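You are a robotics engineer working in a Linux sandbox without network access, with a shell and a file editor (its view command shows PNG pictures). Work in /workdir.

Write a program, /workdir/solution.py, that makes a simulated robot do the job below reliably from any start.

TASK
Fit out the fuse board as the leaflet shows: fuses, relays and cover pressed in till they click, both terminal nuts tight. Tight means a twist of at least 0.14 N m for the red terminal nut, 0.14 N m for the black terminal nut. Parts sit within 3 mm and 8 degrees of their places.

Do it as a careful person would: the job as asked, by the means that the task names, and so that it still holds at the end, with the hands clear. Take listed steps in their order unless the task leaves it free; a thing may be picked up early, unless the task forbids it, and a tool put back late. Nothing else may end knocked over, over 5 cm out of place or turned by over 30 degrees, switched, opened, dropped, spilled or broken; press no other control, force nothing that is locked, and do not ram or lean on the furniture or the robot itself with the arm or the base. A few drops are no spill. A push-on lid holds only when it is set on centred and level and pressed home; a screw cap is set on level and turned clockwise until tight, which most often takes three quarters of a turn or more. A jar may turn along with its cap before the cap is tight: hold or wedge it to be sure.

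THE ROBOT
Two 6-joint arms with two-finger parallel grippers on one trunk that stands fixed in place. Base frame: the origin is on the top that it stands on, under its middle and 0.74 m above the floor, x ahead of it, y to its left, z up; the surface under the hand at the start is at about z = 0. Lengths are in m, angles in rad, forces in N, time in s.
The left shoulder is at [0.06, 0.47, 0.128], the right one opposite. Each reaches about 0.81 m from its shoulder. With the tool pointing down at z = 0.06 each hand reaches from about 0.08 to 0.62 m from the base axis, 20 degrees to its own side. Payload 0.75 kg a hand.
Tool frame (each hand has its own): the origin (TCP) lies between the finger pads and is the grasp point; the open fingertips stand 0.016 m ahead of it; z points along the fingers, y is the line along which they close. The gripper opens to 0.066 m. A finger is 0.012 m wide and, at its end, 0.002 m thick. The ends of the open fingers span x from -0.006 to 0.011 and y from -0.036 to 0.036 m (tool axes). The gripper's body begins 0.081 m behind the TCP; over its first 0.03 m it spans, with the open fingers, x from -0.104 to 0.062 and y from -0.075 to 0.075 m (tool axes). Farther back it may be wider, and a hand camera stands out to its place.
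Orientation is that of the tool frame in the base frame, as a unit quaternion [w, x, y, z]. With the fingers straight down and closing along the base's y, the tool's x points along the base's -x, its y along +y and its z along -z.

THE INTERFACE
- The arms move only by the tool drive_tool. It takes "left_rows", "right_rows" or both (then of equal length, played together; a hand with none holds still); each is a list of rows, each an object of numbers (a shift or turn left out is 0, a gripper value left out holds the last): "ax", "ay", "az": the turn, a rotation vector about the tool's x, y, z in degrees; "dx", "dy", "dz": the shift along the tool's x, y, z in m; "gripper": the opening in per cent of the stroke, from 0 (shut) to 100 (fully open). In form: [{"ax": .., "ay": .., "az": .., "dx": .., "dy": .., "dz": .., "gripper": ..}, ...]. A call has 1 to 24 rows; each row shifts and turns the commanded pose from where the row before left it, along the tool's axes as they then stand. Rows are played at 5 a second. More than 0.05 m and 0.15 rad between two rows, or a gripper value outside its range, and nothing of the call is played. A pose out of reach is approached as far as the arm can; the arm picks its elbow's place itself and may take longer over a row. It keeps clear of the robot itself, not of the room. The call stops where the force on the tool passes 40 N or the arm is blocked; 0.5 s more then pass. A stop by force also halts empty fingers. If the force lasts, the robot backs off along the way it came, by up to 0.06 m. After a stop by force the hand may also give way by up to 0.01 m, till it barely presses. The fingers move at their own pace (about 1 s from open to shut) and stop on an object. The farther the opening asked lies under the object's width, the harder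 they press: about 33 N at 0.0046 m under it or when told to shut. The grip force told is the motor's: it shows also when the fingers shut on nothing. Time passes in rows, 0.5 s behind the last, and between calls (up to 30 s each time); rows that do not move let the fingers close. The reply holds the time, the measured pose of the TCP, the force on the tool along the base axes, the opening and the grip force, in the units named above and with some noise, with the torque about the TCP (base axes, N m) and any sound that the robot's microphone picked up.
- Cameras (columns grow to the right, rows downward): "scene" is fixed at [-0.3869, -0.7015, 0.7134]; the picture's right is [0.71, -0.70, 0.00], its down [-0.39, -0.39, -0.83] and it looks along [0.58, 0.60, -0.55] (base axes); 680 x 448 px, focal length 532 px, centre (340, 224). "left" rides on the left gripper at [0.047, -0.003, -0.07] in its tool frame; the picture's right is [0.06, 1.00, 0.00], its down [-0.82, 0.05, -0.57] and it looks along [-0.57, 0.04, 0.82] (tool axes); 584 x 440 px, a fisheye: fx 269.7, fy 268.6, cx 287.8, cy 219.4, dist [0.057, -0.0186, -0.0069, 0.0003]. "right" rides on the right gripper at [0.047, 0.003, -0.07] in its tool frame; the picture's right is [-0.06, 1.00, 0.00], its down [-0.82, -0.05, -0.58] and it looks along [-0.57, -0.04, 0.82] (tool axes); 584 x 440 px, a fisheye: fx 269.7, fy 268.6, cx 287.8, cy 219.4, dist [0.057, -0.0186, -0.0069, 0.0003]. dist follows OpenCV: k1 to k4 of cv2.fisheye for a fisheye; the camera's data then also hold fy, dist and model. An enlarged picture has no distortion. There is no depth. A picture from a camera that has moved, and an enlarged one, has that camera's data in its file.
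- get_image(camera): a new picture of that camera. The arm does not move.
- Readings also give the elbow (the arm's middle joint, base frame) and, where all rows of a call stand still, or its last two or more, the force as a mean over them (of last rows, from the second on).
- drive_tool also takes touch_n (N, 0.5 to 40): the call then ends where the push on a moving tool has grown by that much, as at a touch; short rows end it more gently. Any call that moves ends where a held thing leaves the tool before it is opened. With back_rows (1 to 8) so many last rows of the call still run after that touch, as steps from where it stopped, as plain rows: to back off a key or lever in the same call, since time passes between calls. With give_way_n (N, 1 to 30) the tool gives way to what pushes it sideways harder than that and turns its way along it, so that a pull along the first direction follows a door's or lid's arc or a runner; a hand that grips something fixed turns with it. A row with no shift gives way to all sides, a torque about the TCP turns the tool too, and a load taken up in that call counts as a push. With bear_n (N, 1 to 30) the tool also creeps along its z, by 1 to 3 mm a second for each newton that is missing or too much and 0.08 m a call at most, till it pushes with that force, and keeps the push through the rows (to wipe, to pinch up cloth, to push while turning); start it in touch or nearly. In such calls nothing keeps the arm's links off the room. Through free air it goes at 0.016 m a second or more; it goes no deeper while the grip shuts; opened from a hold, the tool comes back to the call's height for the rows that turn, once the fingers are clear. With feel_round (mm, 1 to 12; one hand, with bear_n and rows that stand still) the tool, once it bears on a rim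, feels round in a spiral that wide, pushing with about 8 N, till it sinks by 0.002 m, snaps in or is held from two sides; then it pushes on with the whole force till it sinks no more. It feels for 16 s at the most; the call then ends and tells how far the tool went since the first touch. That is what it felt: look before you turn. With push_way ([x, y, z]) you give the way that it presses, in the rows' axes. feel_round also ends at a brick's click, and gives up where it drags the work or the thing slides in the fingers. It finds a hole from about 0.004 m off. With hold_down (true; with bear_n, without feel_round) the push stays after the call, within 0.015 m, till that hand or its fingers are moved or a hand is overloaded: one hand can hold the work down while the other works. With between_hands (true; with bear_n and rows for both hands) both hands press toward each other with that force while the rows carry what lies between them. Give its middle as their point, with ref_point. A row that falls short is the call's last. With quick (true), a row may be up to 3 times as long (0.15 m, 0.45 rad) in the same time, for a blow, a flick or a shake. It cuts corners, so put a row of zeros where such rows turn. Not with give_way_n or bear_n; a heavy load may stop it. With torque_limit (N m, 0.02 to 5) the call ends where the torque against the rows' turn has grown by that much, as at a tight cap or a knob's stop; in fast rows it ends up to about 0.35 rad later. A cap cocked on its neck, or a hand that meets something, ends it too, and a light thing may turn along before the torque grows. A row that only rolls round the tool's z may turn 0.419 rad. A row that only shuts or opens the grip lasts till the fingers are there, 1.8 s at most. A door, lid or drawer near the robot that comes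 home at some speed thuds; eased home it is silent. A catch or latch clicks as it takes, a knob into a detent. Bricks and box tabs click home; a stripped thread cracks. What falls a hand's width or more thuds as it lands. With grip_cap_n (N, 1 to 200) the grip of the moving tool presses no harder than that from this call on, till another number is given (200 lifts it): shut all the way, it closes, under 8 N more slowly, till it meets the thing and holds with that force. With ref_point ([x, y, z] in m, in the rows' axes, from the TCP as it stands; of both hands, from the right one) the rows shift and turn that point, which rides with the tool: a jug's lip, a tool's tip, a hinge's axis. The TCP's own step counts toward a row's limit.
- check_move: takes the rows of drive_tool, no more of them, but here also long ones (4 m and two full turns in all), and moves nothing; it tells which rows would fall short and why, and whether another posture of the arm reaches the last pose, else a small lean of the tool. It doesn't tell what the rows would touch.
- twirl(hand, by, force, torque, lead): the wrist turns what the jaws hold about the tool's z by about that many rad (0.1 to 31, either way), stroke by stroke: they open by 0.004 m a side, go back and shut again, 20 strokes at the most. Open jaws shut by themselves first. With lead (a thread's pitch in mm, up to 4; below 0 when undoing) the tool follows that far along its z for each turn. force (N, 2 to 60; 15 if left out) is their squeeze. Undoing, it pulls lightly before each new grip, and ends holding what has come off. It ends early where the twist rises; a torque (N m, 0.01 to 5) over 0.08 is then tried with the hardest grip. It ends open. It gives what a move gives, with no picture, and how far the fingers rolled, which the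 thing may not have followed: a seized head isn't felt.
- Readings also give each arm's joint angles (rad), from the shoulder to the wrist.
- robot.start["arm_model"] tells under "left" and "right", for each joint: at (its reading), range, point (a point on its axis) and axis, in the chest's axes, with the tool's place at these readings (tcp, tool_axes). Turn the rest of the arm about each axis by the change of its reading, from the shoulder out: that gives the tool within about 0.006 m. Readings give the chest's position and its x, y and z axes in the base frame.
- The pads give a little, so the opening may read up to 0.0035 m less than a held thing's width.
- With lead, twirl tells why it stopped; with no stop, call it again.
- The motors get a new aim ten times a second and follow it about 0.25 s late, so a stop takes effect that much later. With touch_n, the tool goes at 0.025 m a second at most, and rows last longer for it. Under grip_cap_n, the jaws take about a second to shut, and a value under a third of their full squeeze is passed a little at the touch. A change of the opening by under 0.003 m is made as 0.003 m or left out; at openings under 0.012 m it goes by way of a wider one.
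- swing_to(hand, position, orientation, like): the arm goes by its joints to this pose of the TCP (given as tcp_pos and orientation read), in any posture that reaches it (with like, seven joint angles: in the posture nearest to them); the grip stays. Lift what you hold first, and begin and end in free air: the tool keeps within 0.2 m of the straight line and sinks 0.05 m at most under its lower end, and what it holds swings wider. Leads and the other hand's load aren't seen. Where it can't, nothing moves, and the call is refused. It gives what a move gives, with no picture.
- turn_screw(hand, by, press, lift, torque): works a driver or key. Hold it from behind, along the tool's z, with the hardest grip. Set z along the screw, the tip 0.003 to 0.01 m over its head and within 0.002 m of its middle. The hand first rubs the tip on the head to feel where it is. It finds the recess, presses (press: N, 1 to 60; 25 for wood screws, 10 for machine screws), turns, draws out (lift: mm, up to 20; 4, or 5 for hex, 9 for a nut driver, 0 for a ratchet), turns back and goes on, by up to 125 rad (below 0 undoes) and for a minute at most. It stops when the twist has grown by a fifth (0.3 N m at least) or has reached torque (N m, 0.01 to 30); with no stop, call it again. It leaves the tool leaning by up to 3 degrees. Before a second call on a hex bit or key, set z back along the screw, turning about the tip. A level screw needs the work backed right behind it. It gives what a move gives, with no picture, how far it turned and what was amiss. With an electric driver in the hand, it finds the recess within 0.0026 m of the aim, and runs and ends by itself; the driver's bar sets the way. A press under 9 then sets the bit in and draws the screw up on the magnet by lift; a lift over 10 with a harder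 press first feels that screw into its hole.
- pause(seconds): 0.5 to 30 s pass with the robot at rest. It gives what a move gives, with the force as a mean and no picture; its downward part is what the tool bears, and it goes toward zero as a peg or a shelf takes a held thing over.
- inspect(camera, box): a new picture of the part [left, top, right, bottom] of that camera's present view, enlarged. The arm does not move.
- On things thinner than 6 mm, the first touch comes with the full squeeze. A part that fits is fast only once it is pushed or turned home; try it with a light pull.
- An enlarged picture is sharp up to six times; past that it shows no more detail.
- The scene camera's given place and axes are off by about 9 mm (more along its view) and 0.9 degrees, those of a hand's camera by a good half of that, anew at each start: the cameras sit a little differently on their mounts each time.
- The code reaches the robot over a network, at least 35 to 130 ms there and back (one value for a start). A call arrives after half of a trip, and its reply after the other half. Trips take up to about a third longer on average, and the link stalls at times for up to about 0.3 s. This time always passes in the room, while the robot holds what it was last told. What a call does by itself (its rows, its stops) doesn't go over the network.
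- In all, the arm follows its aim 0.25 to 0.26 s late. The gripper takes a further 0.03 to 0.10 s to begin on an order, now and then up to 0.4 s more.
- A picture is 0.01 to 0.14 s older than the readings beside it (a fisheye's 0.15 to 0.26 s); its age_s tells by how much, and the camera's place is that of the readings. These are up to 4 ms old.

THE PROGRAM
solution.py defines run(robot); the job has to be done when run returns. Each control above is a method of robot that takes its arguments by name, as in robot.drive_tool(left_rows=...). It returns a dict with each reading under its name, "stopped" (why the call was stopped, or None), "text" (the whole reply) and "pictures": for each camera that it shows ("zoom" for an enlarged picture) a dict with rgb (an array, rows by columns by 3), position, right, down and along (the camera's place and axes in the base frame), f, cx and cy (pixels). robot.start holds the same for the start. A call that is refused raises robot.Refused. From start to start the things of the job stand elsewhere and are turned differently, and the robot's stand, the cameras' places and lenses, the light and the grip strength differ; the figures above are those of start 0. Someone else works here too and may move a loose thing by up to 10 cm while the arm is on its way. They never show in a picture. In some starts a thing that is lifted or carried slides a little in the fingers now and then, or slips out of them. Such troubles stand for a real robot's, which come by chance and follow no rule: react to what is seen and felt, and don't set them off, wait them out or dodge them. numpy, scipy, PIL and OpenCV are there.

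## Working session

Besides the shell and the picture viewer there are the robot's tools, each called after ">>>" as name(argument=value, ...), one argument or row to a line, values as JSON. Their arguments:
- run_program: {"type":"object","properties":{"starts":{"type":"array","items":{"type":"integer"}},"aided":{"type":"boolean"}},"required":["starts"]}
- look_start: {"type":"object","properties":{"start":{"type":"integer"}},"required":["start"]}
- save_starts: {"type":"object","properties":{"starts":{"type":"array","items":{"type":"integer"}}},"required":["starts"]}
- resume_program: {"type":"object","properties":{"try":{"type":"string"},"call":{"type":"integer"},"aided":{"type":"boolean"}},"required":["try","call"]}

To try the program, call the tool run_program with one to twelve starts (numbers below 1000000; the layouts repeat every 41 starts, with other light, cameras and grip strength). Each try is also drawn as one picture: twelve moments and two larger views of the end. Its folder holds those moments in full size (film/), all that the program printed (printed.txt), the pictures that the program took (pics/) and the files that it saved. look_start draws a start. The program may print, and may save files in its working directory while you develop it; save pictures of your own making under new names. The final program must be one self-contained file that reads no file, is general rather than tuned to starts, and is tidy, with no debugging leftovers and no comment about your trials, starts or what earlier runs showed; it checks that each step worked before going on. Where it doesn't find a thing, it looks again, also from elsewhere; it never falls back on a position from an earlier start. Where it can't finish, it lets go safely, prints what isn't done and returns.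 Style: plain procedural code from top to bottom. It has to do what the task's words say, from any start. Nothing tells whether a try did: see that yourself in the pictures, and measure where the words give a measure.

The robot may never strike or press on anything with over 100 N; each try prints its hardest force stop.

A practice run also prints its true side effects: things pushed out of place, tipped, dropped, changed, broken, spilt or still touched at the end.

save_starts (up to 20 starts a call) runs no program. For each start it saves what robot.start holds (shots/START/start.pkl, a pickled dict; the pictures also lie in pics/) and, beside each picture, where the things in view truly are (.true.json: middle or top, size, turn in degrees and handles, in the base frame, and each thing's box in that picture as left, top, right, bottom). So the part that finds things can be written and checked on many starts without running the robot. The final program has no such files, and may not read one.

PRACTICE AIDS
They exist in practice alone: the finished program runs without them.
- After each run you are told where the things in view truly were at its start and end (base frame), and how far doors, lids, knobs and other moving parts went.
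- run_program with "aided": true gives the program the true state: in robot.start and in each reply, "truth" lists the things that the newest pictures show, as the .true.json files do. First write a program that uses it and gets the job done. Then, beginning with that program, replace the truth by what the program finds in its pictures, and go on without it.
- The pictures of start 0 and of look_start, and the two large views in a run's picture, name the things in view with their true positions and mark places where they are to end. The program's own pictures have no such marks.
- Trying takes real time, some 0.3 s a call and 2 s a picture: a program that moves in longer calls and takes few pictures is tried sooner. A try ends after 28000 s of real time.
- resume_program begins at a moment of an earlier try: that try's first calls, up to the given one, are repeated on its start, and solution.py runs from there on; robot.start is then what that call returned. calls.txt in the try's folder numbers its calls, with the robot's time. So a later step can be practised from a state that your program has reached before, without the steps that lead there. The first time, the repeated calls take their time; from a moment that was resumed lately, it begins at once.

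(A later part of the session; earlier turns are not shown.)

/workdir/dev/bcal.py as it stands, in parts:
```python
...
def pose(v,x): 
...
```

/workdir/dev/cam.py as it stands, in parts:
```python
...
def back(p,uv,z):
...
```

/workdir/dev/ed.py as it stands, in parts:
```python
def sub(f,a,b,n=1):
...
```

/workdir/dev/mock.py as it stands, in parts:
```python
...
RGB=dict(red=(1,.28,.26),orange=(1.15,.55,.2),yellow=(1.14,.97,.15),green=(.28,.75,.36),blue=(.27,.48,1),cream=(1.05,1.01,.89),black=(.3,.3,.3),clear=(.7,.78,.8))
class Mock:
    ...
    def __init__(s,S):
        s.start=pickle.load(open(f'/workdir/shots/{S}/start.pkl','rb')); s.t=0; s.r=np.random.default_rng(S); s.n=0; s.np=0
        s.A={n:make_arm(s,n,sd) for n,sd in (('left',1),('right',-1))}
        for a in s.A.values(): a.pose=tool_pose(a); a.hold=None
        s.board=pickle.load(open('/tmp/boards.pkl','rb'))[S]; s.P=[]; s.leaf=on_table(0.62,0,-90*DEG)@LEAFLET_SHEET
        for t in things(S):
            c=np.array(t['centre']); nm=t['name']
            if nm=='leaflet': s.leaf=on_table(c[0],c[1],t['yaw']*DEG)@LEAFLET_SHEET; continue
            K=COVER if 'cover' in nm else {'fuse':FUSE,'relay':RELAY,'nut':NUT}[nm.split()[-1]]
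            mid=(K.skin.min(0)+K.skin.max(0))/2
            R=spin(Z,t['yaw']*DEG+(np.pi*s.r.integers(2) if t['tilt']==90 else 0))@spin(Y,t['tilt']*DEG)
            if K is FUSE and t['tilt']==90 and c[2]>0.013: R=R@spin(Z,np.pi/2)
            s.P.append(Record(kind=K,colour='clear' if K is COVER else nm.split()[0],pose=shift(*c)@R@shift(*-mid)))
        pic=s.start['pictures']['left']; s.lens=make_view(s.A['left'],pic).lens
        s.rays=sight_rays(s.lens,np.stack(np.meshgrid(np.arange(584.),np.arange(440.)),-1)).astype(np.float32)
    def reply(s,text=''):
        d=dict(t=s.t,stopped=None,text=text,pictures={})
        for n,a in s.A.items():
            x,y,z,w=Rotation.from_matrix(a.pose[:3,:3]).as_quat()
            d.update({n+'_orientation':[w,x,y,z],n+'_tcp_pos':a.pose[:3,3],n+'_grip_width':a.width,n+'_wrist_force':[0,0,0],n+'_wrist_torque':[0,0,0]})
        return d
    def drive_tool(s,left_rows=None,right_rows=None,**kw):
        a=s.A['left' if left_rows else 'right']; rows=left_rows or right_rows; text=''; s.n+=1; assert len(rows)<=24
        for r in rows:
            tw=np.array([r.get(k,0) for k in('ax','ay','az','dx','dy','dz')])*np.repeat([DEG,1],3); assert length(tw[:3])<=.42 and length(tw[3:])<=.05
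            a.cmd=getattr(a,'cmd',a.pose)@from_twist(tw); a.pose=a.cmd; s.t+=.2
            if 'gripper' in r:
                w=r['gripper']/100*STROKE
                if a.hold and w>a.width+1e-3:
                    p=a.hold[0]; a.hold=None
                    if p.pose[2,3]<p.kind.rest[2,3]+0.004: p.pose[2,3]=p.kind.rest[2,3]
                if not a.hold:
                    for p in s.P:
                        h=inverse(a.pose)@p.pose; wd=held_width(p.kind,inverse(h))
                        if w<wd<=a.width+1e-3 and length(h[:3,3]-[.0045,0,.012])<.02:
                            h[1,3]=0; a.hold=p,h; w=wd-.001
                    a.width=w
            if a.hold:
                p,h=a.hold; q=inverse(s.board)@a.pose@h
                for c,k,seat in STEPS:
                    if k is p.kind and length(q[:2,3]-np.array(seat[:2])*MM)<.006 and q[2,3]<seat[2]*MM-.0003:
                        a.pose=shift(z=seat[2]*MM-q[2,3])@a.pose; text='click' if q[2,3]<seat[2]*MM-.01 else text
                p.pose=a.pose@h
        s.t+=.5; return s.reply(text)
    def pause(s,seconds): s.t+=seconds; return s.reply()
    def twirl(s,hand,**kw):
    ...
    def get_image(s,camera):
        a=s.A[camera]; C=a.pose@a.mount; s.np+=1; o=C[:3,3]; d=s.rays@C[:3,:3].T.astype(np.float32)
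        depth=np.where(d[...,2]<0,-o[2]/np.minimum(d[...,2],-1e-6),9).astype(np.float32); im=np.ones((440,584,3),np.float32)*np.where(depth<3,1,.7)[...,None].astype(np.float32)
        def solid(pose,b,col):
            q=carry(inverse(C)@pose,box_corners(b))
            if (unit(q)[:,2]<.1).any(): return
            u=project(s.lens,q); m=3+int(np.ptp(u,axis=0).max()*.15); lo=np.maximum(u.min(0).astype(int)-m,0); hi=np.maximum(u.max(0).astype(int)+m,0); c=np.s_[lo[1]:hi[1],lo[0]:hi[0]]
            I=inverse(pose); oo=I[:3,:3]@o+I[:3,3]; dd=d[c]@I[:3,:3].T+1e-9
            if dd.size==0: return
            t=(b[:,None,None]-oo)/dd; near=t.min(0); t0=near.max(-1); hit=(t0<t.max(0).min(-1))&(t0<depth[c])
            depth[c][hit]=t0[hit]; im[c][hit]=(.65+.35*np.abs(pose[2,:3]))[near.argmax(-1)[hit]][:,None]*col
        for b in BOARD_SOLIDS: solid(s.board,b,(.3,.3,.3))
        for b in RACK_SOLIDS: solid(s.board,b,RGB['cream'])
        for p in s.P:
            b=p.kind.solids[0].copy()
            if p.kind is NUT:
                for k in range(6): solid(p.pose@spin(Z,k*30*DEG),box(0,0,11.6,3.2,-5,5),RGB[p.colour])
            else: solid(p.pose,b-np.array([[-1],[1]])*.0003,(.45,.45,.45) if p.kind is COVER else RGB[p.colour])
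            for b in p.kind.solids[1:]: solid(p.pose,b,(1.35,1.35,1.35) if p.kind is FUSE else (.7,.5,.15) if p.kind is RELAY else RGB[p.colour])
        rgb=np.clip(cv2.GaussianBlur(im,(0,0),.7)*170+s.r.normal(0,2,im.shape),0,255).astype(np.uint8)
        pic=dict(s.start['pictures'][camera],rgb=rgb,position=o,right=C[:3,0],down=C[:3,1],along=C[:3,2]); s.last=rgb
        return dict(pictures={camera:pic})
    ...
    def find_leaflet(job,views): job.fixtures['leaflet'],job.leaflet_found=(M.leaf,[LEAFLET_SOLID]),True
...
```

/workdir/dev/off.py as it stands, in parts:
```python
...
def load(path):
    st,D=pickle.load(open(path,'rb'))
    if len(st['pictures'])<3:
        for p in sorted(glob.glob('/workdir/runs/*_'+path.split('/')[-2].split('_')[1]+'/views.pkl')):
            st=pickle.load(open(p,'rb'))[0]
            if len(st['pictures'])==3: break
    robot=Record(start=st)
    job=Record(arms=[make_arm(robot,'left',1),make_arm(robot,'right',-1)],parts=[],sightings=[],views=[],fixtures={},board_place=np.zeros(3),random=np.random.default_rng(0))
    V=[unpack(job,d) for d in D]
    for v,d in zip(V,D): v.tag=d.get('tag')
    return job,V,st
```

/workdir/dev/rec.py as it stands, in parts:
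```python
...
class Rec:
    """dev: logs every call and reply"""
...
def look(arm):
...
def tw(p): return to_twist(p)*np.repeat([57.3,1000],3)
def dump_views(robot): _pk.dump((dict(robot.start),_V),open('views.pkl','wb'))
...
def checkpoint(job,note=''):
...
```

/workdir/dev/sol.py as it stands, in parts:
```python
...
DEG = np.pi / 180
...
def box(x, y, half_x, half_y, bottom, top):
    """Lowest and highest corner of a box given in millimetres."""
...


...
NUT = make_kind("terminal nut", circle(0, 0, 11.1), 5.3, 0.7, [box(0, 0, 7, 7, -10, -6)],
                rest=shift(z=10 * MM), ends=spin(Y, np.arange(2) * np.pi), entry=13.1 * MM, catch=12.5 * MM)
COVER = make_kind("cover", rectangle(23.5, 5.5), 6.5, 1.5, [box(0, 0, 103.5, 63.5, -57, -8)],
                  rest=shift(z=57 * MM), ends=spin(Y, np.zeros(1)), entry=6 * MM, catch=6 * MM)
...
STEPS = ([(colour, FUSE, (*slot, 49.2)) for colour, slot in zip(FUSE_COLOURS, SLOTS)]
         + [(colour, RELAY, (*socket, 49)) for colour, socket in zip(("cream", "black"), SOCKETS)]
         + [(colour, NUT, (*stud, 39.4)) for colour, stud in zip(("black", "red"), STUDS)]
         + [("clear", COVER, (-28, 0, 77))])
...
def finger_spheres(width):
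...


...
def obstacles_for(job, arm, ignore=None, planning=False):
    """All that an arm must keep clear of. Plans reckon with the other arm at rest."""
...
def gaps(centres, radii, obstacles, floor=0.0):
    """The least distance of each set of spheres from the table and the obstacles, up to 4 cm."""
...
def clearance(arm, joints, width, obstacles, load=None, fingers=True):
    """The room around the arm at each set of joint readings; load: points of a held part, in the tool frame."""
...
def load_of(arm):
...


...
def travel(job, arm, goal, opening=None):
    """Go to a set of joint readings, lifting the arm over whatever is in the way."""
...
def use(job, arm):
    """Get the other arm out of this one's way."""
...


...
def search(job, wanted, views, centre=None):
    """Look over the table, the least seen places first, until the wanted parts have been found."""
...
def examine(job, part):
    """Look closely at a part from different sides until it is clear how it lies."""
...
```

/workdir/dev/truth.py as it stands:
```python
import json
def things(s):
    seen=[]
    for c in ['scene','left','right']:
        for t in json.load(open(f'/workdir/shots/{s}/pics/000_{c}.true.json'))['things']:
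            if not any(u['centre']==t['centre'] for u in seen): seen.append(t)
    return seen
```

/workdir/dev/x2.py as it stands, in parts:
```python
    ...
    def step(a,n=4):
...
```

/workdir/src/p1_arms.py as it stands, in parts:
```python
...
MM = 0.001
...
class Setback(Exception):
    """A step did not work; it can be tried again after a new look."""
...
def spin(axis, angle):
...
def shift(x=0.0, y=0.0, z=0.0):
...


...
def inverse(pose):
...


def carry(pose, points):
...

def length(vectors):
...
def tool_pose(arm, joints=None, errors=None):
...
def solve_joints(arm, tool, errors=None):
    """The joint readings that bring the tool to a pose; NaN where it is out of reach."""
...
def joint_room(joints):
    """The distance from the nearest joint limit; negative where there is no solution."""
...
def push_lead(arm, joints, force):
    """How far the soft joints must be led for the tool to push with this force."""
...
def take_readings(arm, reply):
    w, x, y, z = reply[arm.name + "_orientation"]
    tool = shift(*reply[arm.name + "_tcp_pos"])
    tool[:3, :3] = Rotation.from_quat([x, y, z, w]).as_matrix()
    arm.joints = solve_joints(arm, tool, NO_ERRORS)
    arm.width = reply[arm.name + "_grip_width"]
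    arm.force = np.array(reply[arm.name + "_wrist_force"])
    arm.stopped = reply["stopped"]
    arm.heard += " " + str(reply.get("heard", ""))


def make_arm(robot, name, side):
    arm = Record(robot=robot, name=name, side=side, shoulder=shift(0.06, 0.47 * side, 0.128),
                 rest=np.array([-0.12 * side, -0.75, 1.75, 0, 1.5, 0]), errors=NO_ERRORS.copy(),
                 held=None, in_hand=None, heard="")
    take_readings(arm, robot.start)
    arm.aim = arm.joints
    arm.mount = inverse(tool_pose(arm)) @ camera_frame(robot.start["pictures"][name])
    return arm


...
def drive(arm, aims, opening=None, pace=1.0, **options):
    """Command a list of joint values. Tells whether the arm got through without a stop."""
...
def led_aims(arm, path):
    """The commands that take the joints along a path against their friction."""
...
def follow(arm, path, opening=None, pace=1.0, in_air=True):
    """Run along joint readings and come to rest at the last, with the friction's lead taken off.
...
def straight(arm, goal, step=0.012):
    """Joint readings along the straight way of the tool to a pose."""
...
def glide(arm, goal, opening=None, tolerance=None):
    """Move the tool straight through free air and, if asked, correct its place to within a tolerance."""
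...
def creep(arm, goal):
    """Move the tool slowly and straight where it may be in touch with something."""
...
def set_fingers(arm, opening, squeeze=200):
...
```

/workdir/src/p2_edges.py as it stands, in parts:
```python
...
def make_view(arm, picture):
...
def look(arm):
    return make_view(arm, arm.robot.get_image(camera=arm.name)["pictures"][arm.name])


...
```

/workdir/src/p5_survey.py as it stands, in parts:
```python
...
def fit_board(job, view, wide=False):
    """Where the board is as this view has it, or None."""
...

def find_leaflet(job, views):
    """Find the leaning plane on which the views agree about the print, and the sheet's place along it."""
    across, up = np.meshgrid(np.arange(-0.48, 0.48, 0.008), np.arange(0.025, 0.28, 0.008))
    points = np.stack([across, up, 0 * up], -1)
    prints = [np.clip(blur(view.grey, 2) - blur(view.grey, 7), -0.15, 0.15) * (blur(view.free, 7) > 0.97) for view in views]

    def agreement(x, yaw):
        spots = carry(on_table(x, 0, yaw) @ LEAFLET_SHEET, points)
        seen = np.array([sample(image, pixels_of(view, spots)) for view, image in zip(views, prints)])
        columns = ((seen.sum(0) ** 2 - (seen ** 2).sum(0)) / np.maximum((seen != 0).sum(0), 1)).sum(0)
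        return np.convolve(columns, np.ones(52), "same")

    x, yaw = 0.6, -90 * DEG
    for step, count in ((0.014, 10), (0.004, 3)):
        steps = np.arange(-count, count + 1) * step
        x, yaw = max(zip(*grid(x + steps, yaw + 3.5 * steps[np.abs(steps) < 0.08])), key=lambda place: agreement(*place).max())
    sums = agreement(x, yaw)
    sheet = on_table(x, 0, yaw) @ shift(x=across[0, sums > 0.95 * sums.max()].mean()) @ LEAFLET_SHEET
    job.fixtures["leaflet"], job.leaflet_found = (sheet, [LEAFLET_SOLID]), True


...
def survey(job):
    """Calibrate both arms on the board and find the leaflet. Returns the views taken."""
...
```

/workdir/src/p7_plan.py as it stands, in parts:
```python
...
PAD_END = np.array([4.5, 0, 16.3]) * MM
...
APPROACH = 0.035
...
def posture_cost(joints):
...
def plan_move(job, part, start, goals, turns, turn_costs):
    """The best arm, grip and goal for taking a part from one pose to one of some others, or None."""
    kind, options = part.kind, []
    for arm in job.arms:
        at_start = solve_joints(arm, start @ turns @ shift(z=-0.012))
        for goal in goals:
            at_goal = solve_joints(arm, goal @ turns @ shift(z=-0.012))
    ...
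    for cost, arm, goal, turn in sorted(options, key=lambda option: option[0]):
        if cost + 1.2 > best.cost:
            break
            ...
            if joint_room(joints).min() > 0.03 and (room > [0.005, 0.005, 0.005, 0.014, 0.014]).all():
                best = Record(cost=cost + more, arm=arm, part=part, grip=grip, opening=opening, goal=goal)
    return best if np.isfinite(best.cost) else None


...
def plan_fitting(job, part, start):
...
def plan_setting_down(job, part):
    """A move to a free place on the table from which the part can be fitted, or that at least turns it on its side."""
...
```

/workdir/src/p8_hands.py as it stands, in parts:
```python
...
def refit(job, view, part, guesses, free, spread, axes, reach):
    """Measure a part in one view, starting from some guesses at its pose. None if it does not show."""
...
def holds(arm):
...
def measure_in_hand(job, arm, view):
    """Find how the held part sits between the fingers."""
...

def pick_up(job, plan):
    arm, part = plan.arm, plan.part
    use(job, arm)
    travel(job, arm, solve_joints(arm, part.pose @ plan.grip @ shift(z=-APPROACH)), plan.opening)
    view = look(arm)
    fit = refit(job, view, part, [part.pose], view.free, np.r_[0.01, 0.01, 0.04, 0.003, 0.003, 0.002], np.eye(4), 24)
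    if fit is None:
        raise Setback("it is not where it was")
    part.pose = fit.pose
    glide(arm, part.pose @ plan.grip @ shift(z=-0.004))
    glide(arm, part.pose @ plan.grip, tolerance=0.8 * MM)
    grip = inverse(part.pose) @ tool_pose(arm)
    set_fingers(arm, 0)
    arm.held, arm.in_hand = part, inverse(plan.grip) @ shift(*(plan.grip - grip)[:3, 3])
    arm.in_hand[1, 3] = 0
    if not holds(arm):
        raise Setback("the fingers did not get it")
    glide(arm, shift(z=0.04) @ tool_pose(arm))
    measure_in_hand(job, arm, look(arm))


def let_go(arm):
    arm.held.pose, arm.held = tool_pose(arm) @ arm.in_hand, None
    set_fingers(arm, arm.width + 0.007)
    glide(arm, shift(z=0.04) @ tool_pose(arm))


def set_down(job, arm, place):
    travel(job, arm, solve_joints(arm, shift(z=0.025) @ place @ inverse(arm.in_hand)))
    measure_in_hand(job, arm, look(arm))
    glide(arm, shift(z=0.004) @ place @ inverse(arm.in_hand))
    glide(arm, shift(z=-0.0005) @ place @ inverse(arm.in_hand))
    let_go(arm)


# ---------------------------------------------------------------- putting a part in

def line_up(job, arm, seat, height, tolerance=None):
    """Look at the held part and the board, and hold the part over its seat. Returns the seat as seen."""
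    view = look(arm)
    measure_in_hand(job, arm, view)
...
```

```bash
cd /workdir/dev && python3 - <<'E'
from ed import *
sub('p1_arms.py','''    arm.force = np.array(reply[arm.name + "_wrist_force"])
''','''    arm.twist = reply[arm.name + "_wrist_torque"][2]
''')
sub('p1_arms.py','''    arm.heard += " " + str(reply.get("heard", ""))
''','''    arm.sounds.append(str(reply.get("heard", "")))
''')
sub('p1_arms.py','def make_arm(robot, name, side):','def make_arm(robot, name, side, sounds):')
sub('p1_arms.py','held=None, in_hand=None, heard="")','held=None, in_hand=None, plan=None, sounds=sounds)')
sub('p2_edges.py','''    return make_view(arm, arm.robot.get_image(camera=arm.name)["pictures"][arm.name])''','''    reply = arm.robot.get_image(camera=arm.name)
    arm.sounds.append(str(reply.get("heard", "")))
    return make_view(arm, reply["pictures"][arm.name])''')
sub('p5_survey.py','''    find_leaflet(job, views)
''','''    find_leaflet(job, views)
    del job.fixtures["unseen"]
''')
sub('p7_plan.py',"best = Record(cost=cost + more, arm=arm, part=part, grip=grip, opening=opening, goal=goal)","best = Record(cost=cost + more, arm=arm, part=part, grip=grip, opening=opening, start=start, goal=goal)")
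sub('p7_plan.py',"if cost + 1.2 > best.cost:","if cost + (1.7 if kind is NUT else 1.2) > best.cost:")
s=open('/workdir/src/p8_hands.py').read(); s=s[:s.index('def pick_up')]
open('/workdir/src/p8_hands.py','w').write(s+'''def pick_up(job, plan):
    arm, part = plan.arm, plan.part
    use(job, arm)
    travel(job, arm, solve_joints(arm, part.pose @ plan.grip @ shift(z=-APPROACH)), plan.opening)
    view = look(arm)
    fit = refit(job, view, part, [part.pose], view.free, np.r_[0.01, 0.01, 0.04, 0.003, 0.003, 0.002], np.eye(4), 24)
    if fit is None:
        raise Setback("it is not where it was")
    part.pose = fit.pose
    glide(arm, part.pose @ plan.grip @ shift(z=-0.004))
    glide(arm, part.pose @ plan.grip, tolerance=0.8 * MM)
    grip = inverse(part.pose) @ tool_pose(arm)
    set_fingers(arm, 0)
    arm.held, arm.plan, arm.in_hand = part, plan, inverse(plan.grip) @ shift(*(plan.grip - grip)[:3, 3])
    arm.in_hand[1, 3] = 0
    if not holds(arm):
        raise Setback("the fingers did not get it")
    glide(arm, shift(z=0.04) @ tool_pose(arm))
    measure_in_hand(job, arm, look(arm))


def has_room(job, arm, tool):
    """Whether the hand, with the fingers as they are, can be at this pose."""
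    joints, obstacles, fingers = solve_joints(arm, tool[None]), obstacles_for(job, arm), finger_spheres(arm.width)
    return (joint_room(joints)[0] > -0.03 and clearance(arm, joints, arm.width, obstacles, fingers=False)[0] > 0.004
            and gaps(carry(tool, fingers[:, :3])[None], fingers[:, 3], obstacles)[0] > -MM)


def let_go(arm):
    arm.held.pose, arm.held = tool_pose(arm) @ arm.in_hand, None
    set_fingers(arm, arm.width + 0.007)
    glide(arm, shift(z=0.04) @ tool_pose(arm))


def set_down(job, arm, place):
    """Set the held part down at a place; if it has slid in the fingers, as nearly so as the hand can."""
    planned = place @ arm.plan.grip
    travel(job, arm, solve_joints(arm, shift(z=0.03) @ planned))
    measure_in_hand(job, arm, look(arm))
    tool = place @ inverse(arm.in_hand)
    if not has_room(job, arm, tool):
        sunk = carry(place, arm.held.kind.skin)[:, 2].min() - carry(planned, load_of(arm))[:, 2].min()
        tool = shift(z=max(sunk, 0)) @ planned
    glide(arm, shift(z=0.004) @ tool)
    creep(arm, shift(z=-0.0005) @ tool)
    let_go(arm)


def fetch(job, part):
    """Get a part into a hand, first setting it down elsewhere if need be. Returns the plan for fitting it."""
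    for _ in range(4):
        if part.pose is None:
            search(job, [part], [], part.last_place)
        if part.pose is not None:
            examine(job, part)
        if part.pose is None:
            raise Setback("it is not to be seen")
        direct = plan_fitting(job, part, part.pose)
        plan = direct or plan_setting_down(job, part)
        if plan is None:
            raise Setback("the fingers cannot get at it")
        pick_up(job, plan)
        if direct:
            return plan
        set_down(job, plan.arm, plan.goal)
    raise Setback("no grip brings it to its place")


# ---------------------------------------------------------------- pressing a part in

def latched(arm):
    """How many parts have been heard to click in and stay in."""
    return sum(sound.count("snap") - sound.count("pop") for sound in arm.sounds)


def line_up(job, arm, seat, height, tolerance=None):
    """Look at the held part and the board, and hold the part over its seat. Returns the seat as seen."""
    view = look(arm)
    measure_in_hand(job, arm, view)
    fit = fit_board(job, view)
    seen = (job.board if fit is None else fit.pose) @ inverse(job.board) @ seat
    if not has_room(job, arm, seat @ inverse(arm.in_hand)):
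        raise Setback("it has slid too far in the fingers")
    glide(arm, shift(z=height) @ seen @ inverse(arm.in_hand), tolerance=tolerance)
    return seen


def height_over(arm, seat):
    return (inverse(seat) @ tool_pose(arm) @ arm.in_hand)[2, 3]


def feel_round(arm):
    """Let the arm feel for the opening under the part that it holds, and take the push off again."""
    rows, down = arm.name + "_rows", [float(value) for value in -tool_pose(arm)[2, :3]]
    take_readings(arm, arm.robot.drive_tool(**{rows: [{"dz": 0.0}] * 2}, bear_n=9, feel_round=4, push_way=down))
    if not arm.stopped:
        nudge = dict(zip(("dx", "dy", "dz"), (0.002 * value for value in down)))
        take_readings(arm, arm.robot.drive_tool(**{rows: [nudge] * 6}, touch_n=0.5))
    arm.aim = arm.joints


def press_home(arm, depth):
    """Push the tool down by some depth, and then harder and harder until something clicks."""
    before, path = latched(arm), straight(arm, shift(z=-max(depth, 0)) @ tool_pose(arm), step=0.003)
    aims = led_aims(arm, path)
    for force in (11, 17, 23, 29):
        lead = push_lead(arm, path[-1], np.array([0, 0, -force]))
        if not drive(arm, aims + [path[-1] + lead] * 2, pace=0.25) or latched(arm) > before:
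            break
        aims = []
    drive(arm, [arm.joints], pace=0.4)


def put_in(job, arm, seat):
    """Bring the held part to its seat, and press it till it clicks or, if it is a nut, leave it on its stud."""
    kind = arm.held.kind
    travel(job, arm, solve_joints(arm, shift(z=kind.entry + 0.022) @ seat @ arm.plan.grip))
    for _ in range(3):
        line_up(job, arm, seat, kind.entry + 0.007)
        seen = line_up(job, arm, seat, kind.entry + 0.0025, 0.9 * MM)
        before = latched(arm)
        creep(arm, shift(z=kind.catch - 0.006) @ seen @ inverse(arm.in_hand))
        if latched(arm) <= before and height_over(arm, seen) > kind.catch - 0.003:
            feel_round(arm)
        if latched(arm) <= before and height_over(arm, seen) < kind.catch - 0.0025:
            if kind is NUT:
                return
            press_home(arm, height_over(arm, seen))
        if latched(arm) > before:
            return
        creep(arm, shift(z=kind.entry + 0.016 - height_over(arm, seen)) @ tool_pose(arm))
    raise Setback("it does not go in")


def hand_above(job, point, yaws):
    """Take a hand, fingers down, to 4 cm above a point, at the handiest of some turns. Returns its arm."""
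    tools = shift(*point) @ spin(Z, yaws) @ spin(Y, np.pi)
    options = [(posture_cost(joints), arm, joints) for arm in job.arms for joints in solve_joints(arm, shift(z=0.04) @ tools)]
    _, arm, joints = min(options, key=lambda option: option[0])
    use(job, arm)
    travel(job, arm, joints)
    return arm


def press_again(job, near):
    """Press with the fingertips on the fitted parts, the nearest first, while one of them is not clicked in."""
    pressed = [part for part in job.parts if part.fitted and part.kind is not NUT]
    for part in sorted(pressed, key=lambda part: length(part.pose[:3, 3] - near)):
        if latched(job.arms[0]) >= len(pressed):
            return
        top = part.pose[:3, 3] + [0, 0, part.kind.half[2]]
        arm = hand_above(job, top + [0, 0, PAD_END[2]], job.board_place[2] + np.arange(2) * np.pi + (part.kind is COVER) * np.pi / 2)
        set_fingers(arm, 0.01)
        glide(arm, shift(*(top + [0, 0, 0.007] - carry(tool_pose(arm), PAD_END[None])[0])) @ tool_pose(arm), tolerance=MM)
        press_home(arm, 0.007)
        glide(arm, shift(z=0.04) @ tool_pose(arm))
    if latched(job.arms[0]) < len(pressed):
        raise Setback("a part has come loose and does not click in again")


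# ---------------------------------------------------------------- tightening a nut

WRIST_TURN = 2.7
NUT_TURNS = 4.5


def roll_to(arm, angle, **options):
    """Turn the wrist alone. Tells whether it got there without a stop."""
    return drive(arm, [np.r_[arm.aim[:5], angle]], **options)


def grip_nut(arm, stud, roll, inward):
    """Grip a nut on its stud anew, with the wrist at this angle and the nut so far inward on the pads."""
    set_fingers(arm, 0.036)
    joints = solve_joints(arm, shift(*stud) @ shift(z=0.0095) @ spin(Y, np.pi))
    joints[5] = roll
    follow(arm, [joints])
    glide(arm, tool_pose(arm, joints) @ shift(x=-inward), tolerance=1.3 * MM)
    set_fingers(arm, 0)
    if not holds(arm):
        raise Setback("it is not on its stud")


def twist_home(arm):
    """Turn a gripped nut on in small steps. Tells whether it bears a twist well over the one asked for."""
    twists = []
    for _ in range(12):
        roll_to(arm, arm.aim[5] + 0.06)
        twists.append(arm.twist)
        if len(twists) > 2 and np.mean(twists[-3:]) > 0.29:
            break
    roll_to(arm, arm.joints[5])
    return np.mean(twists[-3:]) > 0.21 and holds(arm)


def screw_down(arm, seat):
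    """Run the held nut down its stud, stroke by stroke, and tighten it. One that jams high up is eased back."""
    stud, turned = np.r_[(tool_pose(arm) @ arm.in_hand)[:2, 3], seat[2, 3]], 0
    drive(arm, [arm.joints + push_lead(arm, arm.joints, np.array([0, 0, -4.0]))])
    for _ in range(16):
        start = arm.joints[5]
        free = roll_to(arm, WRIST_TURN, torque_limit=0.12)
        turned += arm.joints[5] - start
        if not free:
            grip_nut(arm, stud, 0, 0.0025)
            if twist_home(arm):
                if turned > NUT_TURNS * 2 * np.pi:
                    return
                roll_to(arm, -WRIST_TURN)
                turned -= WRIST_TURN
        grip_nut(arm, stud, -WRIST_TURN, 0)
    raise Setback("it does not get tight")
''')
open('/workdir/src/p9_job.py','w').write('''

# ---------------------------------------------------------------- the job

def name_of(part):
    return f"the {part.colour} {part.kind.name}"


def fit_part(job, part):
    plan = fetch(job, part)
    put_in(job, plan.arm, plan.goal)
    if part.kind is NUT:
        screw_down(plan.arm, plan.goal)
    part.fitted = True
    let_go(plan.arm)
    part.pose = plan.goal


def free_hands(job):
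    """After a setback: put a held part back where it was taken, note a lost one, and lift the hands clear."""
    for arm in job.arms:
        part, tool = arm.held, tool_pose(arm)
        try:
            if holds(arm):
                if tool[2, 3] < 0.1:
                    creep(arm, shift(z=0.03) @ tool)
                set_down(job, arm, arm.plan.start)
            elif part is not None:
                part.pose, part.last_place, arm.held = None, tool[:3, 3] * [1, 1, 0], None
                set_fingers(arm, arm.plan.opening)
                glide(arm, shift(z=0.03) @ tool)
        except Setback as setback:
            print(f"Could not put {name_of(part)} back: {setback}.")


def persist(job, what, step, tries):
    """Do a step, and try again after a setback. Tells whether it worked."""
    for _ in range(tries):
        try:
            if not any(arm.held for arm in job.arms):
                step()
                return True
        except (Setback, job.robot.Refused, ValueError) as setback:
            print(f"Setback with {what}: {setback}.")
        free_hands(job)
    return False


def make_job(robot):
    sounds = []
    parts = [Record(colour=colour, kind=kind, seat=seat, pose=None, last_place=None, fitted=False, scale=1, sureness=0, views=[None])
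             for colour, kind, seat in STEPS]
    return Record(robot=robot, arms=[make_arm(robot, "left", 1, sounds), make_arm(robot, "right", -1, sounds)], parts=parts,
                  sightings=[], board_place=np.zeros(3), leaflet_found=False, random=np.random.default_rng(0))


def run(robot):
    job = make_job(robot)
    if persist(job, "the first look round", lambda: search(job, job.parts, survey(job)), 3):
        for part in job.parts:
            persist(job, name_of(part), lambda: part.fitted or fit_part(job, part), 10)
            if not (part.fitted and persist(job, "a loose part", lambda: press_again(job, part.pose[:3, 3]), 2)):
                break
    for arm in job.arms:
        persist(job, f"the {arm.name} arm's way back", lambda: travel(job, arm, arm.rest), 3)
    undone = [name_of(part) for part in job.parts if not part.fitted]
    if latched(job.arms[0]) < sum(part.fitted and part.kind is not NUT for part in job.parts):
        undone.append("a part that has come loose")
    print(f"Not done: {', '.join(undone)}." if undone else "The fuse board is fitted out.")
''')
s=open('off.py').read().replace("make_arm(robot,'left',1),make_arm(robot,'right',-1)","make_arm(robot,'left',1,[]),make_arm(robot,'right',-1,[])"); open('off.py','w').write(s)
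s=open('mock.py').read().replace("make_arm(s,n,sd)","make_arm(s,n,sd,[])")
s=s.replace("d=dict(t=s.t,stopped=None,text=text,pictures={})","d=dict(t=s.t,stopped=stop,text=text,pictures={},heard=text)").replace("def reply(s,text=''):","def reply(s,text='',stop=None):")
s=s.replace("n+'_wrist_torque':[0,0,0]","n+'_wrist_torque':[0,0,.35*(s.turned>38)]").replace("s.np=0\n","s.np=0; s.turned=0\n",1)
s=s.replace("""                p,h=a.hold; q=inverse(s.board)@a.pose@h
""","""                p,h=a.hold; q=inverse(s.board)@a.pose@h
                if p.kind is NUT:
                    if not .036<q[2,3]<.05 or abs(q[0,3]-.11)>.01: s.turned=0
                    elif abs(tw[2])>.02:
                        s.turned+=tw[2]; h[2,3]+=min(tw[2]/6.28*.001,max(q[2,3]-.0394,0)); p.pose=a.pose@h
                        if s.turned>38 and 'torque_limit' in kw: return s.reply('','torque')
""").replace("text='click' if q[2,3]<seat[2]*MM-.01 else text","ok=q[2,3]<seat[2]*MM-.006 and k is not NUT and not hasattr(p,'snap'); text='snap' if ok else text; ok and setattr(p,'snap',1)")
s=s.replace("if k is p.kind and length(q[:2,3]-np.array(seat[:2])*MM)<.006 and q[2,3]<seat[2]*MM-.0003:","if k is p.kind and length(q[:2,3]-np.array(seat[:2])*MM)<.009 and q[2,3]<seat[2]*MM-.0003:")
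s=s.replace("if 'gripper' in r:","if 'feel_round' in kw: return s.reply('','sank')\n            if 'gripper' in r:")
open('mock.py','w').write(s)
open('xd.py','w').write('''import traceback as _tb
def _wrap(name,before=None,after=None):
    f=globals()[name]
    def g(*a,**k):
        if before: before(*a,**k)
        t0=_tm.process_time(); r=f(*a,**k); g.dt=_tm.process_time()-t0
        if after: after(r,*a,**k)
        return r
    globals()[name]=g
_J=Record()
def _n(): return f'{_J.job.robot.n}@{_J.job.robot.t:.0f}'
def _st(arm,k):
    if getattr(_J,'seen',None) is not None: print('   ',k,_n(),tw(inverse(_J.seen@spin(Z,0))@tool_pose(arm)@arm.in_hand),latched(arm),str(arm.stopped)[:60] if arm.stopped else '')
_wrap('make_job',None,lambda r,*a:setattr(_J,'job',r))
_wrap('fit_part',lambda job,p:(checkpoint(job),print('PART',job.parts.index(p) if 0 else [q is p for q in job.parts].index(True),p.colour,p.kind.name,_n())))
_wrap('examine',None,lambda r,job,p:print('  exam',_n(),None if p.pose is None else (p.pose[:3,3]*1000,'zaxis',p.pose[:3,2],'sure',round(p.sureness,2))))
_wrap('search',None,lambda r,job,w,v,c=None:print('  search',_n(),len(_V),'missing',[p.colour+p.kind.name for p in job.parts if p.pose is None]))
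_wrap('plan_setting_down',None,lambda r,job,p:print('  stage',r and tw(r.goal),'cpu %.0f'%plan_setting_down.dt))
_wrap('pick_up',lambda job,pl:print('  pick',_n(),pl.arm.name,'cost %.1f'%pl.cost,tw(pl.grip),round(pl.opening,3)),lambda r,job,pl:print('    refit',tw(inverse(pl.start)@pl.part.pose),'w',pl.arm.width))
_wrap('measure_in_hand',lambda job,arm,v:setattr(_J,'h',arm.in_hand),lambda r,job,arm,v:print('    inhand',_n(),r and round(r.share,2),tw(inverse(_J.h)@arm.in_hand)))
_wrap('line_up',None,lambda r,job,arm,seat,h,t=None:(setattr(_J,'seen',r),t and (print('    board',(r-seat)[:3,3]*1000),_st(arm,'lined'))))
_wrap('creep',None,lambda r,arm,g:_sys._getframe(2).f_code.co_name=='put_in' and _st(arm,'crept'))
_wrap('feel_round',None,lambda r,arm:_st(arm,'felt'))
_wrap('press_home',None,lambda r,arm,d:_st(arm,'pressed'))
_wrap('twist_home',None,lambda r,arm:print('    twist',_n(),r))
_wrap('free_hands',lambda job:(_tb.print_exc(file=_sys.stdout) if _sys.exc_info()[0] else None,print('  RECOVER',_n())))
_run=run
def run(robot):
    robot=Rec(robot)
    try: _run(robot)
    finally:
        dump_views(robot); L=open('log.txt').read()
        print('END t',robot.t,'calls',robot.n,'pics',len(_V),{k:L.count(k) for k in('thud','pop','crack','left the tool','snap')})
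''')
E
python3 build.py rec.py xd.py; cd /workdir/dev; ls /tmp/boards.pkl; time python3 mock.py 3 2>&1 | tail -150 | cut -c1-150
```

```text
1743 lines
/tmp/boards.pkl
    board [-0.  0.  0.]
    lined 133@189 [ 0. -0.  0.  0.  0. 15.] 3 
    crept 134@190 [ 0. -0.  0.  0.  0.  6.] 3 
    pressed 136@193 [-1.12  1.58 -0.47 -5.49 -5.5   0.17] 4 
CK 138 
PART 4 yellow fuse 138@195
  exam 142@200 (array([492.2 , 253.72,   4.67]), 'zaxis', array([ 0.94, -0.34, -0.  ]), 'sure', 0.19)
  stage [-69.29 -69.29 -69.29 475.   325.     4.5 ] cpu 13
  pick 142@200 left cost 3.9 [-115.71    0.    137.9    15.33   -0.     -1.18] 0.041
    inhand 149@209 0.86 [-0.06  1.45 -0.17 -0.09 -0.05  0.11]
    refit [ 0.07  0.65  0.15  0.02 -0.04  0.12] w 0.02804836031793077
    inhand 151@212 0.86 [-0.08  0.5  -0.09 -0.05 -0.    0.02]
  exam 159@221 (array([474.97, 324.53,   4.53]), 'zaxis', array([0., 1., 0.]), 'sure', 0.18)
  pick 159@221 left cost 4.8 [168.06  -0.    64.51 -14.7    0.     7.36] 0.041
    inhand 167@234 0.98 [ 0.08  0.6  -0.01 -0.1  -0.01  0.44]
    refit [-0.07  1.58  0.07  0.09 -0.15 -0.05] w 0.028005959404357576
    inhand 170@241 0.98 [ 0.07  0.06  0.03  0.02 -0.01 -0.08]
    inhand 172@243 0.98 [-0.02  0.02  0.01  0.01  0.   -0.02]
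    board [-0.  0.  0.]
    lined 173@244 [ 0.  0.  0. -0. -0. 15.] 4 
    crept 174@245 [ 0. -0. -0. -0. -0.  6.] 4 
    pressed 176@247 [-0.86  1.24 -0.4  -4.13 -5.03  0.16] 5 
CK 178 
PART 5 green fuse 178@250
  exam 182@256 (array([256.08, 370.87,   4.63]), 'zaxis', array([ 0.34, -0.94, -0.  ]), 'sure', 0.18)
  pick 182@256 left cost 10.3 [  -0.   -138.01   -0.     15.59    0.     10.59] 0.035
    inhand 189@265 0.95 [ 0.04  1.06  0.02  0.23 -0.01  0.66]
    refit [-0.95 -0.31 -0.06  0.2   0.06 -0.33] w 0.028027203701423507
    inhand 191@269 0.95 [ 0.02 -0.05  0.04 -0.    0.02 -0.02]
    inhand 193@270 0.95 [ 0.01 -0.04 -0.04 -0.02 -0.   -0.07]
    board [-0.  0.  0.]
    lined 194@272 [ 0. -0.  0.  0.  0. 15.] 5 
    crept 195@273 [-0. -0.  0.  0. -0.  6.] 5 
    pressed 197@275 [ 0.9  -1.34 -0.41  4.71  5.12  0.22] 6 
CK 199 
PART 6 yellow fuse 199@278
  search 219@315 67 missing []
  exam 223@323 (array([486.  , 484.52,   4.75]), 'zaxis', array([-0.93,  0.37,  0.  ]), 'sure', 0.18)
  pick 223@323 left cost 6.5 [169.69  -0.    60.09 -15.01   0.    11.39] 0.041
    inhand 231@336 0.94 [ 0.03 -1.1   0.04 -0.23  0.07  0.77]
    refit [ 0.94  0.36 -0.2  -0.11 -0.1  -0.29] w 0.02805259713184147
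    inhand 234@343 0.95 [ 0.08  0.05  0.03  0.02  0.   -0.08]
    inhand 236@344 0.95 [ 0.03  0.02  0.01  0.01 -0.01 -0.02]
    board [-0.  0.  0.]
    lined 237@345 [ 0.  0.  0.  0. -0. 15.] 6 
    crept 238@347 [ 0. -0.  0.  0.  0.  6.] 6 
    pressed 240@349 [-0.97  1.44 -0.44 -5.25 -5.2   0.39] 7 
CK 242 
PART 7 orange fuse 242@351
  exam 246@358 (array([471.36, 190.2 ,   4.67]), 'zaxis', array([-0.87,  0.5 ,  0.  ]), 'sure', 0.18)
  stage [-69.29  69.29  69.29 500.   300.     4.5 ] cpu 20
  pick 246@358 left cost 3.7 [127.29  -0.   127.29 -14.3    0.    -4.5 ] 0.041
    inhand 253@366 0.98 [ 0.03  1.4   0.07 -0.06 -0.02  0.01]
    refit [ 1.1   0.07  0.1   0.07 -0.19 -0.16] w 0.02805165300376663
    inhand 255@368 1.0 [ 0.05  0.88  0.07  0.02 -0.01  0.01]
  exam 263@379 (array([499.95, 300.1 ,   4.51]), 'zaxis', array([0., 1., 0.]), 'sure', 0.18)
  pick 263@379 left cost 5.8 [171.2   -0.    55.63 -14.4    0.    12.16] 0.041
    inhand 271@390 0.97 [ 0.06 -1.56 -0.01 -0.12  0.04  0.61]
    refit [-0.02 -1.59 -0.28  0.09 -0.06 -0.35] w 0.028061112519481842
    inhand 274@398 0.98 [ 0.04  0.09  0.02  0.04 -0.   -0.21]
    inhand 276@399 0.98 [ 0.02 -0.04  0.04 -0.    0.01  0.01]
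    board [-0.  0.  0.]
    lined 277@400 [ 0. -0. -0.  0.  0. 15.] 7 
    crept 278@402 [ 0.  0.  0. -0. -0.  6.] 7 
    pressed 280@404 [-1.06  1.59 -0.46 -5.86 -5.27  0.01] 8 
CK 282 
PART 8 cream relay 282@406
  exam 286@414 (array([169.99, 367.96,  23.13]), 'zaxis', array([0., 0., 1.]), 'sure', 0.33)
  pick 286@414 left cost 2.9 [179.33  -0.    15.69  -5.26   0.    12.58] 0.034
    inhand 293@421 0.93 [ 0.15  0.39 -0.04  0.08 -0.05  0.97]
    refit [-0.32 -0.32  0.06 -0.4  -0.14 -2.01] w 0.0211715487510631
    inhand 295@426 0.85 [ 0.1   0.02 -0.05 -0.06  0.01 -0.26]
    inhand 297@427 0.96 [-0.1  -0.26 -0.01  0.02 -0.03  0.19]
    board [-0.  0.  0.]
    lined 298@428 [ 0. -0. -0. -0. -0. 18.] 8 
    crept 299@430 [ 0. -0.  0.  0.  0. -1.] 9 
CK 301 
PART 9 black relay 301@433
  exam 305@441 (array([355.01, 566.  ,  22.95]), 'zaxis', array([0., 0., 1.]), 'sure', 0.33)
  pick 305@441 left cost 2.3 [-180.01    0.      0.     -4.5     0.     13.3 ] 0.034
    inhand 312@450 1.0 [ 0.15 -0.46 -0.02  0.13 -0.04  0.58]
    refit [-0.08 -0.36 -0.06 -0.63 -0.05 -1.45] w 0.021066174303398327
    inhand 314@454 0.47 [-0.02  0.49 -0.02  0.11  0.01  0.36]
    inhand 316@455 0.49 [ 0.02  0.47 -0.07 -0.08 -0.   -0.46]
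    board [-0.  0.  0.]
    lined 317@456 [ 0.  0.  0. -0. -0. 18.] 9 
    crept 318@459 [ 0. -0. -0. -0. -0. -1.] 10 
CK 320 
PART 10 black terminal nut 320@461
  exam 324@466 (array([205.  , 142.98,  10.03]), 'zaxis', array([0., 0., 1.]), 'sure', 0.2)
  pick 324@466 left cost 2.5 [  0.   180.01   0.    -0.     0.    10.3 ] 0.036
Setback with the black terminal nut: it is not where it was.
  RECOVER 326@469
CK 326 
PART 10 black terminal nut 326@469
  exam 330@474 (array([204.94, 142.98,   9.94]), 'zaxis', array([0., 0., 1.]), 'sure', 0.2)
  pick 330@474 left cost 2.5 [  0.   180.01   0.    -0.     0.    10.3 ] 0.036
Setback with the black terminal nut: it is not where it was.
  RECOVER 332@478
CK 332 
PART 10 black terminal nut 332@478
  exam 336@484 (array([204.93, 143.01,   9.93]), 'zaxis', array([0., 0., 1.]), 'sure', 0.2)
  pick 336@484 left cost 2.5 [  0.   180.01   0.    -0.     0.    10.3 ] 0.036
Setback with the black terminal nut: it is not where it was.
  RECOVER 338@488
CK 338 
PART 10 black terminal nut 338@488
  exam 342@493 (array([204.94, 143.02,   9.93]), 'zaxis', array([0., 0., 1.]), 'sure', 0.2)
  pick 342@493 left cost 2.6 [-90.01 155.9    0.    -0.    -0.    10.3 ] 0.036
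Setback with the black terminal nut: it is not where it was.
  RECOVER 344@498
CK 344 
PART 10 black terminal nut 344@498
  exam 348@503 (array([205.03, 142.98,   9.91]), 'zaxis', array([0., 0., 1.]), 'sure', 0.2)
  pick 348@503 left cost 2.6 [-90.01 155.9    0.    -0.    -0.    10.3 ] 0.036
Setback with the black terminal nut: it is not where it was.
  RECOVER 350@506
CK 350 
PART 10 black terminal nut 350@506
  exam 354@511 (array([205.06, 142.96,   9.92]), 'zaxis', array([0., 0., 1.]), 'sure', 0.2)
  pick 354@511 left cost 2.5 [-180.01    0.      0.      0.     -0.     10.3 ] 0.036
Setback with the black terminal nut: it is not where it was.
  RECOVER 357@520
CK 357 
PART 10 black terminal nut 357@520
  exam 361@525 (array([204.95, 143.02,   9.97]), 'zaxis', array([0., 0., 1.]), 'sure', 0.2)
  pick 361@525 left cost 2.5 [  0.   180.01   0.    -0.     0.    10.3 ] 0.036
Setback with the black terminal nut: it is not where it was.
  RECOVER 364@533
CK 364 
PART 10 black terminal nut 364@533
  exam 368@538 (array([204.96, 143.01,   9.94]), 'zaxis', array([0., 0., 1.]), 'sure', 0.2)
  pick 368@538 left cost 2.6 [-90.01 155.9    0.    -0.    -0.    10.3 ] 0.036
Setback with the black terminal nut: it is not where it was.
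  RECOVER 370@543
CK 370 
PART 10 black terminal nut 370@543
  exam 374@548 (array([205.05, 142.96,   9.91]), 'zaxis', array([0., 0., 1.]), 'sure', 0.2)
  pick 374@548 left cost 2.5 [  0.   180.01   0.    -0.     0.    10.3 ] 0.036
Setback with the black terminal nut: it is not where it was.
  RECOVER 376@553
CK 376 
PART 10 black terminal nut 376@553
  exam 380@558 (array([204.95, 143.01,   9.92]), 'zaxis', array([0., 0., 1.]), 'sure', 0.2)
  pick 380@558 left cost 2.6 [-90.01 155.9    0.    -0.    -0.    10.3 ] 0.036
Setback with the black terminal nut: it is not where it was.
  RECOVER 382@563
Not done: the black terminal nut, the red terminal nut, the clear cover.
END t 568.3999999999952 calls 384 pics 126 {'thud': 0, 'pop': 0, 'crack': 0, 'left the tool': 0, 'snap': 10}
== start 3 seated 3 calls 258 pics 126 t 568 real 108
real	1m49.414s
user	1m46.282s
sys	0m1.706s
```

```bash
cd /workdir/dev && python3 - <<'E'
s=open('mock.py').read()
s=s.replace("box(0,0,11.6,3.2,-5,5),RGB[p.colour])","box(0,0,11.6,3.2,-6,6),RGB[p.colour]); solid(p.pose@spin(Z,k*30*DEG),box(0,0,3.1,.85,5,6.05),(.05,.05,.05))")
s=s.replace("p=a.hold[0]; a.hold=None\n","p=a.hold[0]; a.hold=None\n                    if hasattr(p,'snap'): p.pose=p.snap\n").replace("setattr(p,'snap',1)","setattr(p,'snap',shift(*(s.board@np.r_[np.array(seat)*MM,1])[:3]-(a.pose@h)[:3,3])@a.pose@h)")
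open('mock.py','w').write(s)
E
```

```text
(no output)
```

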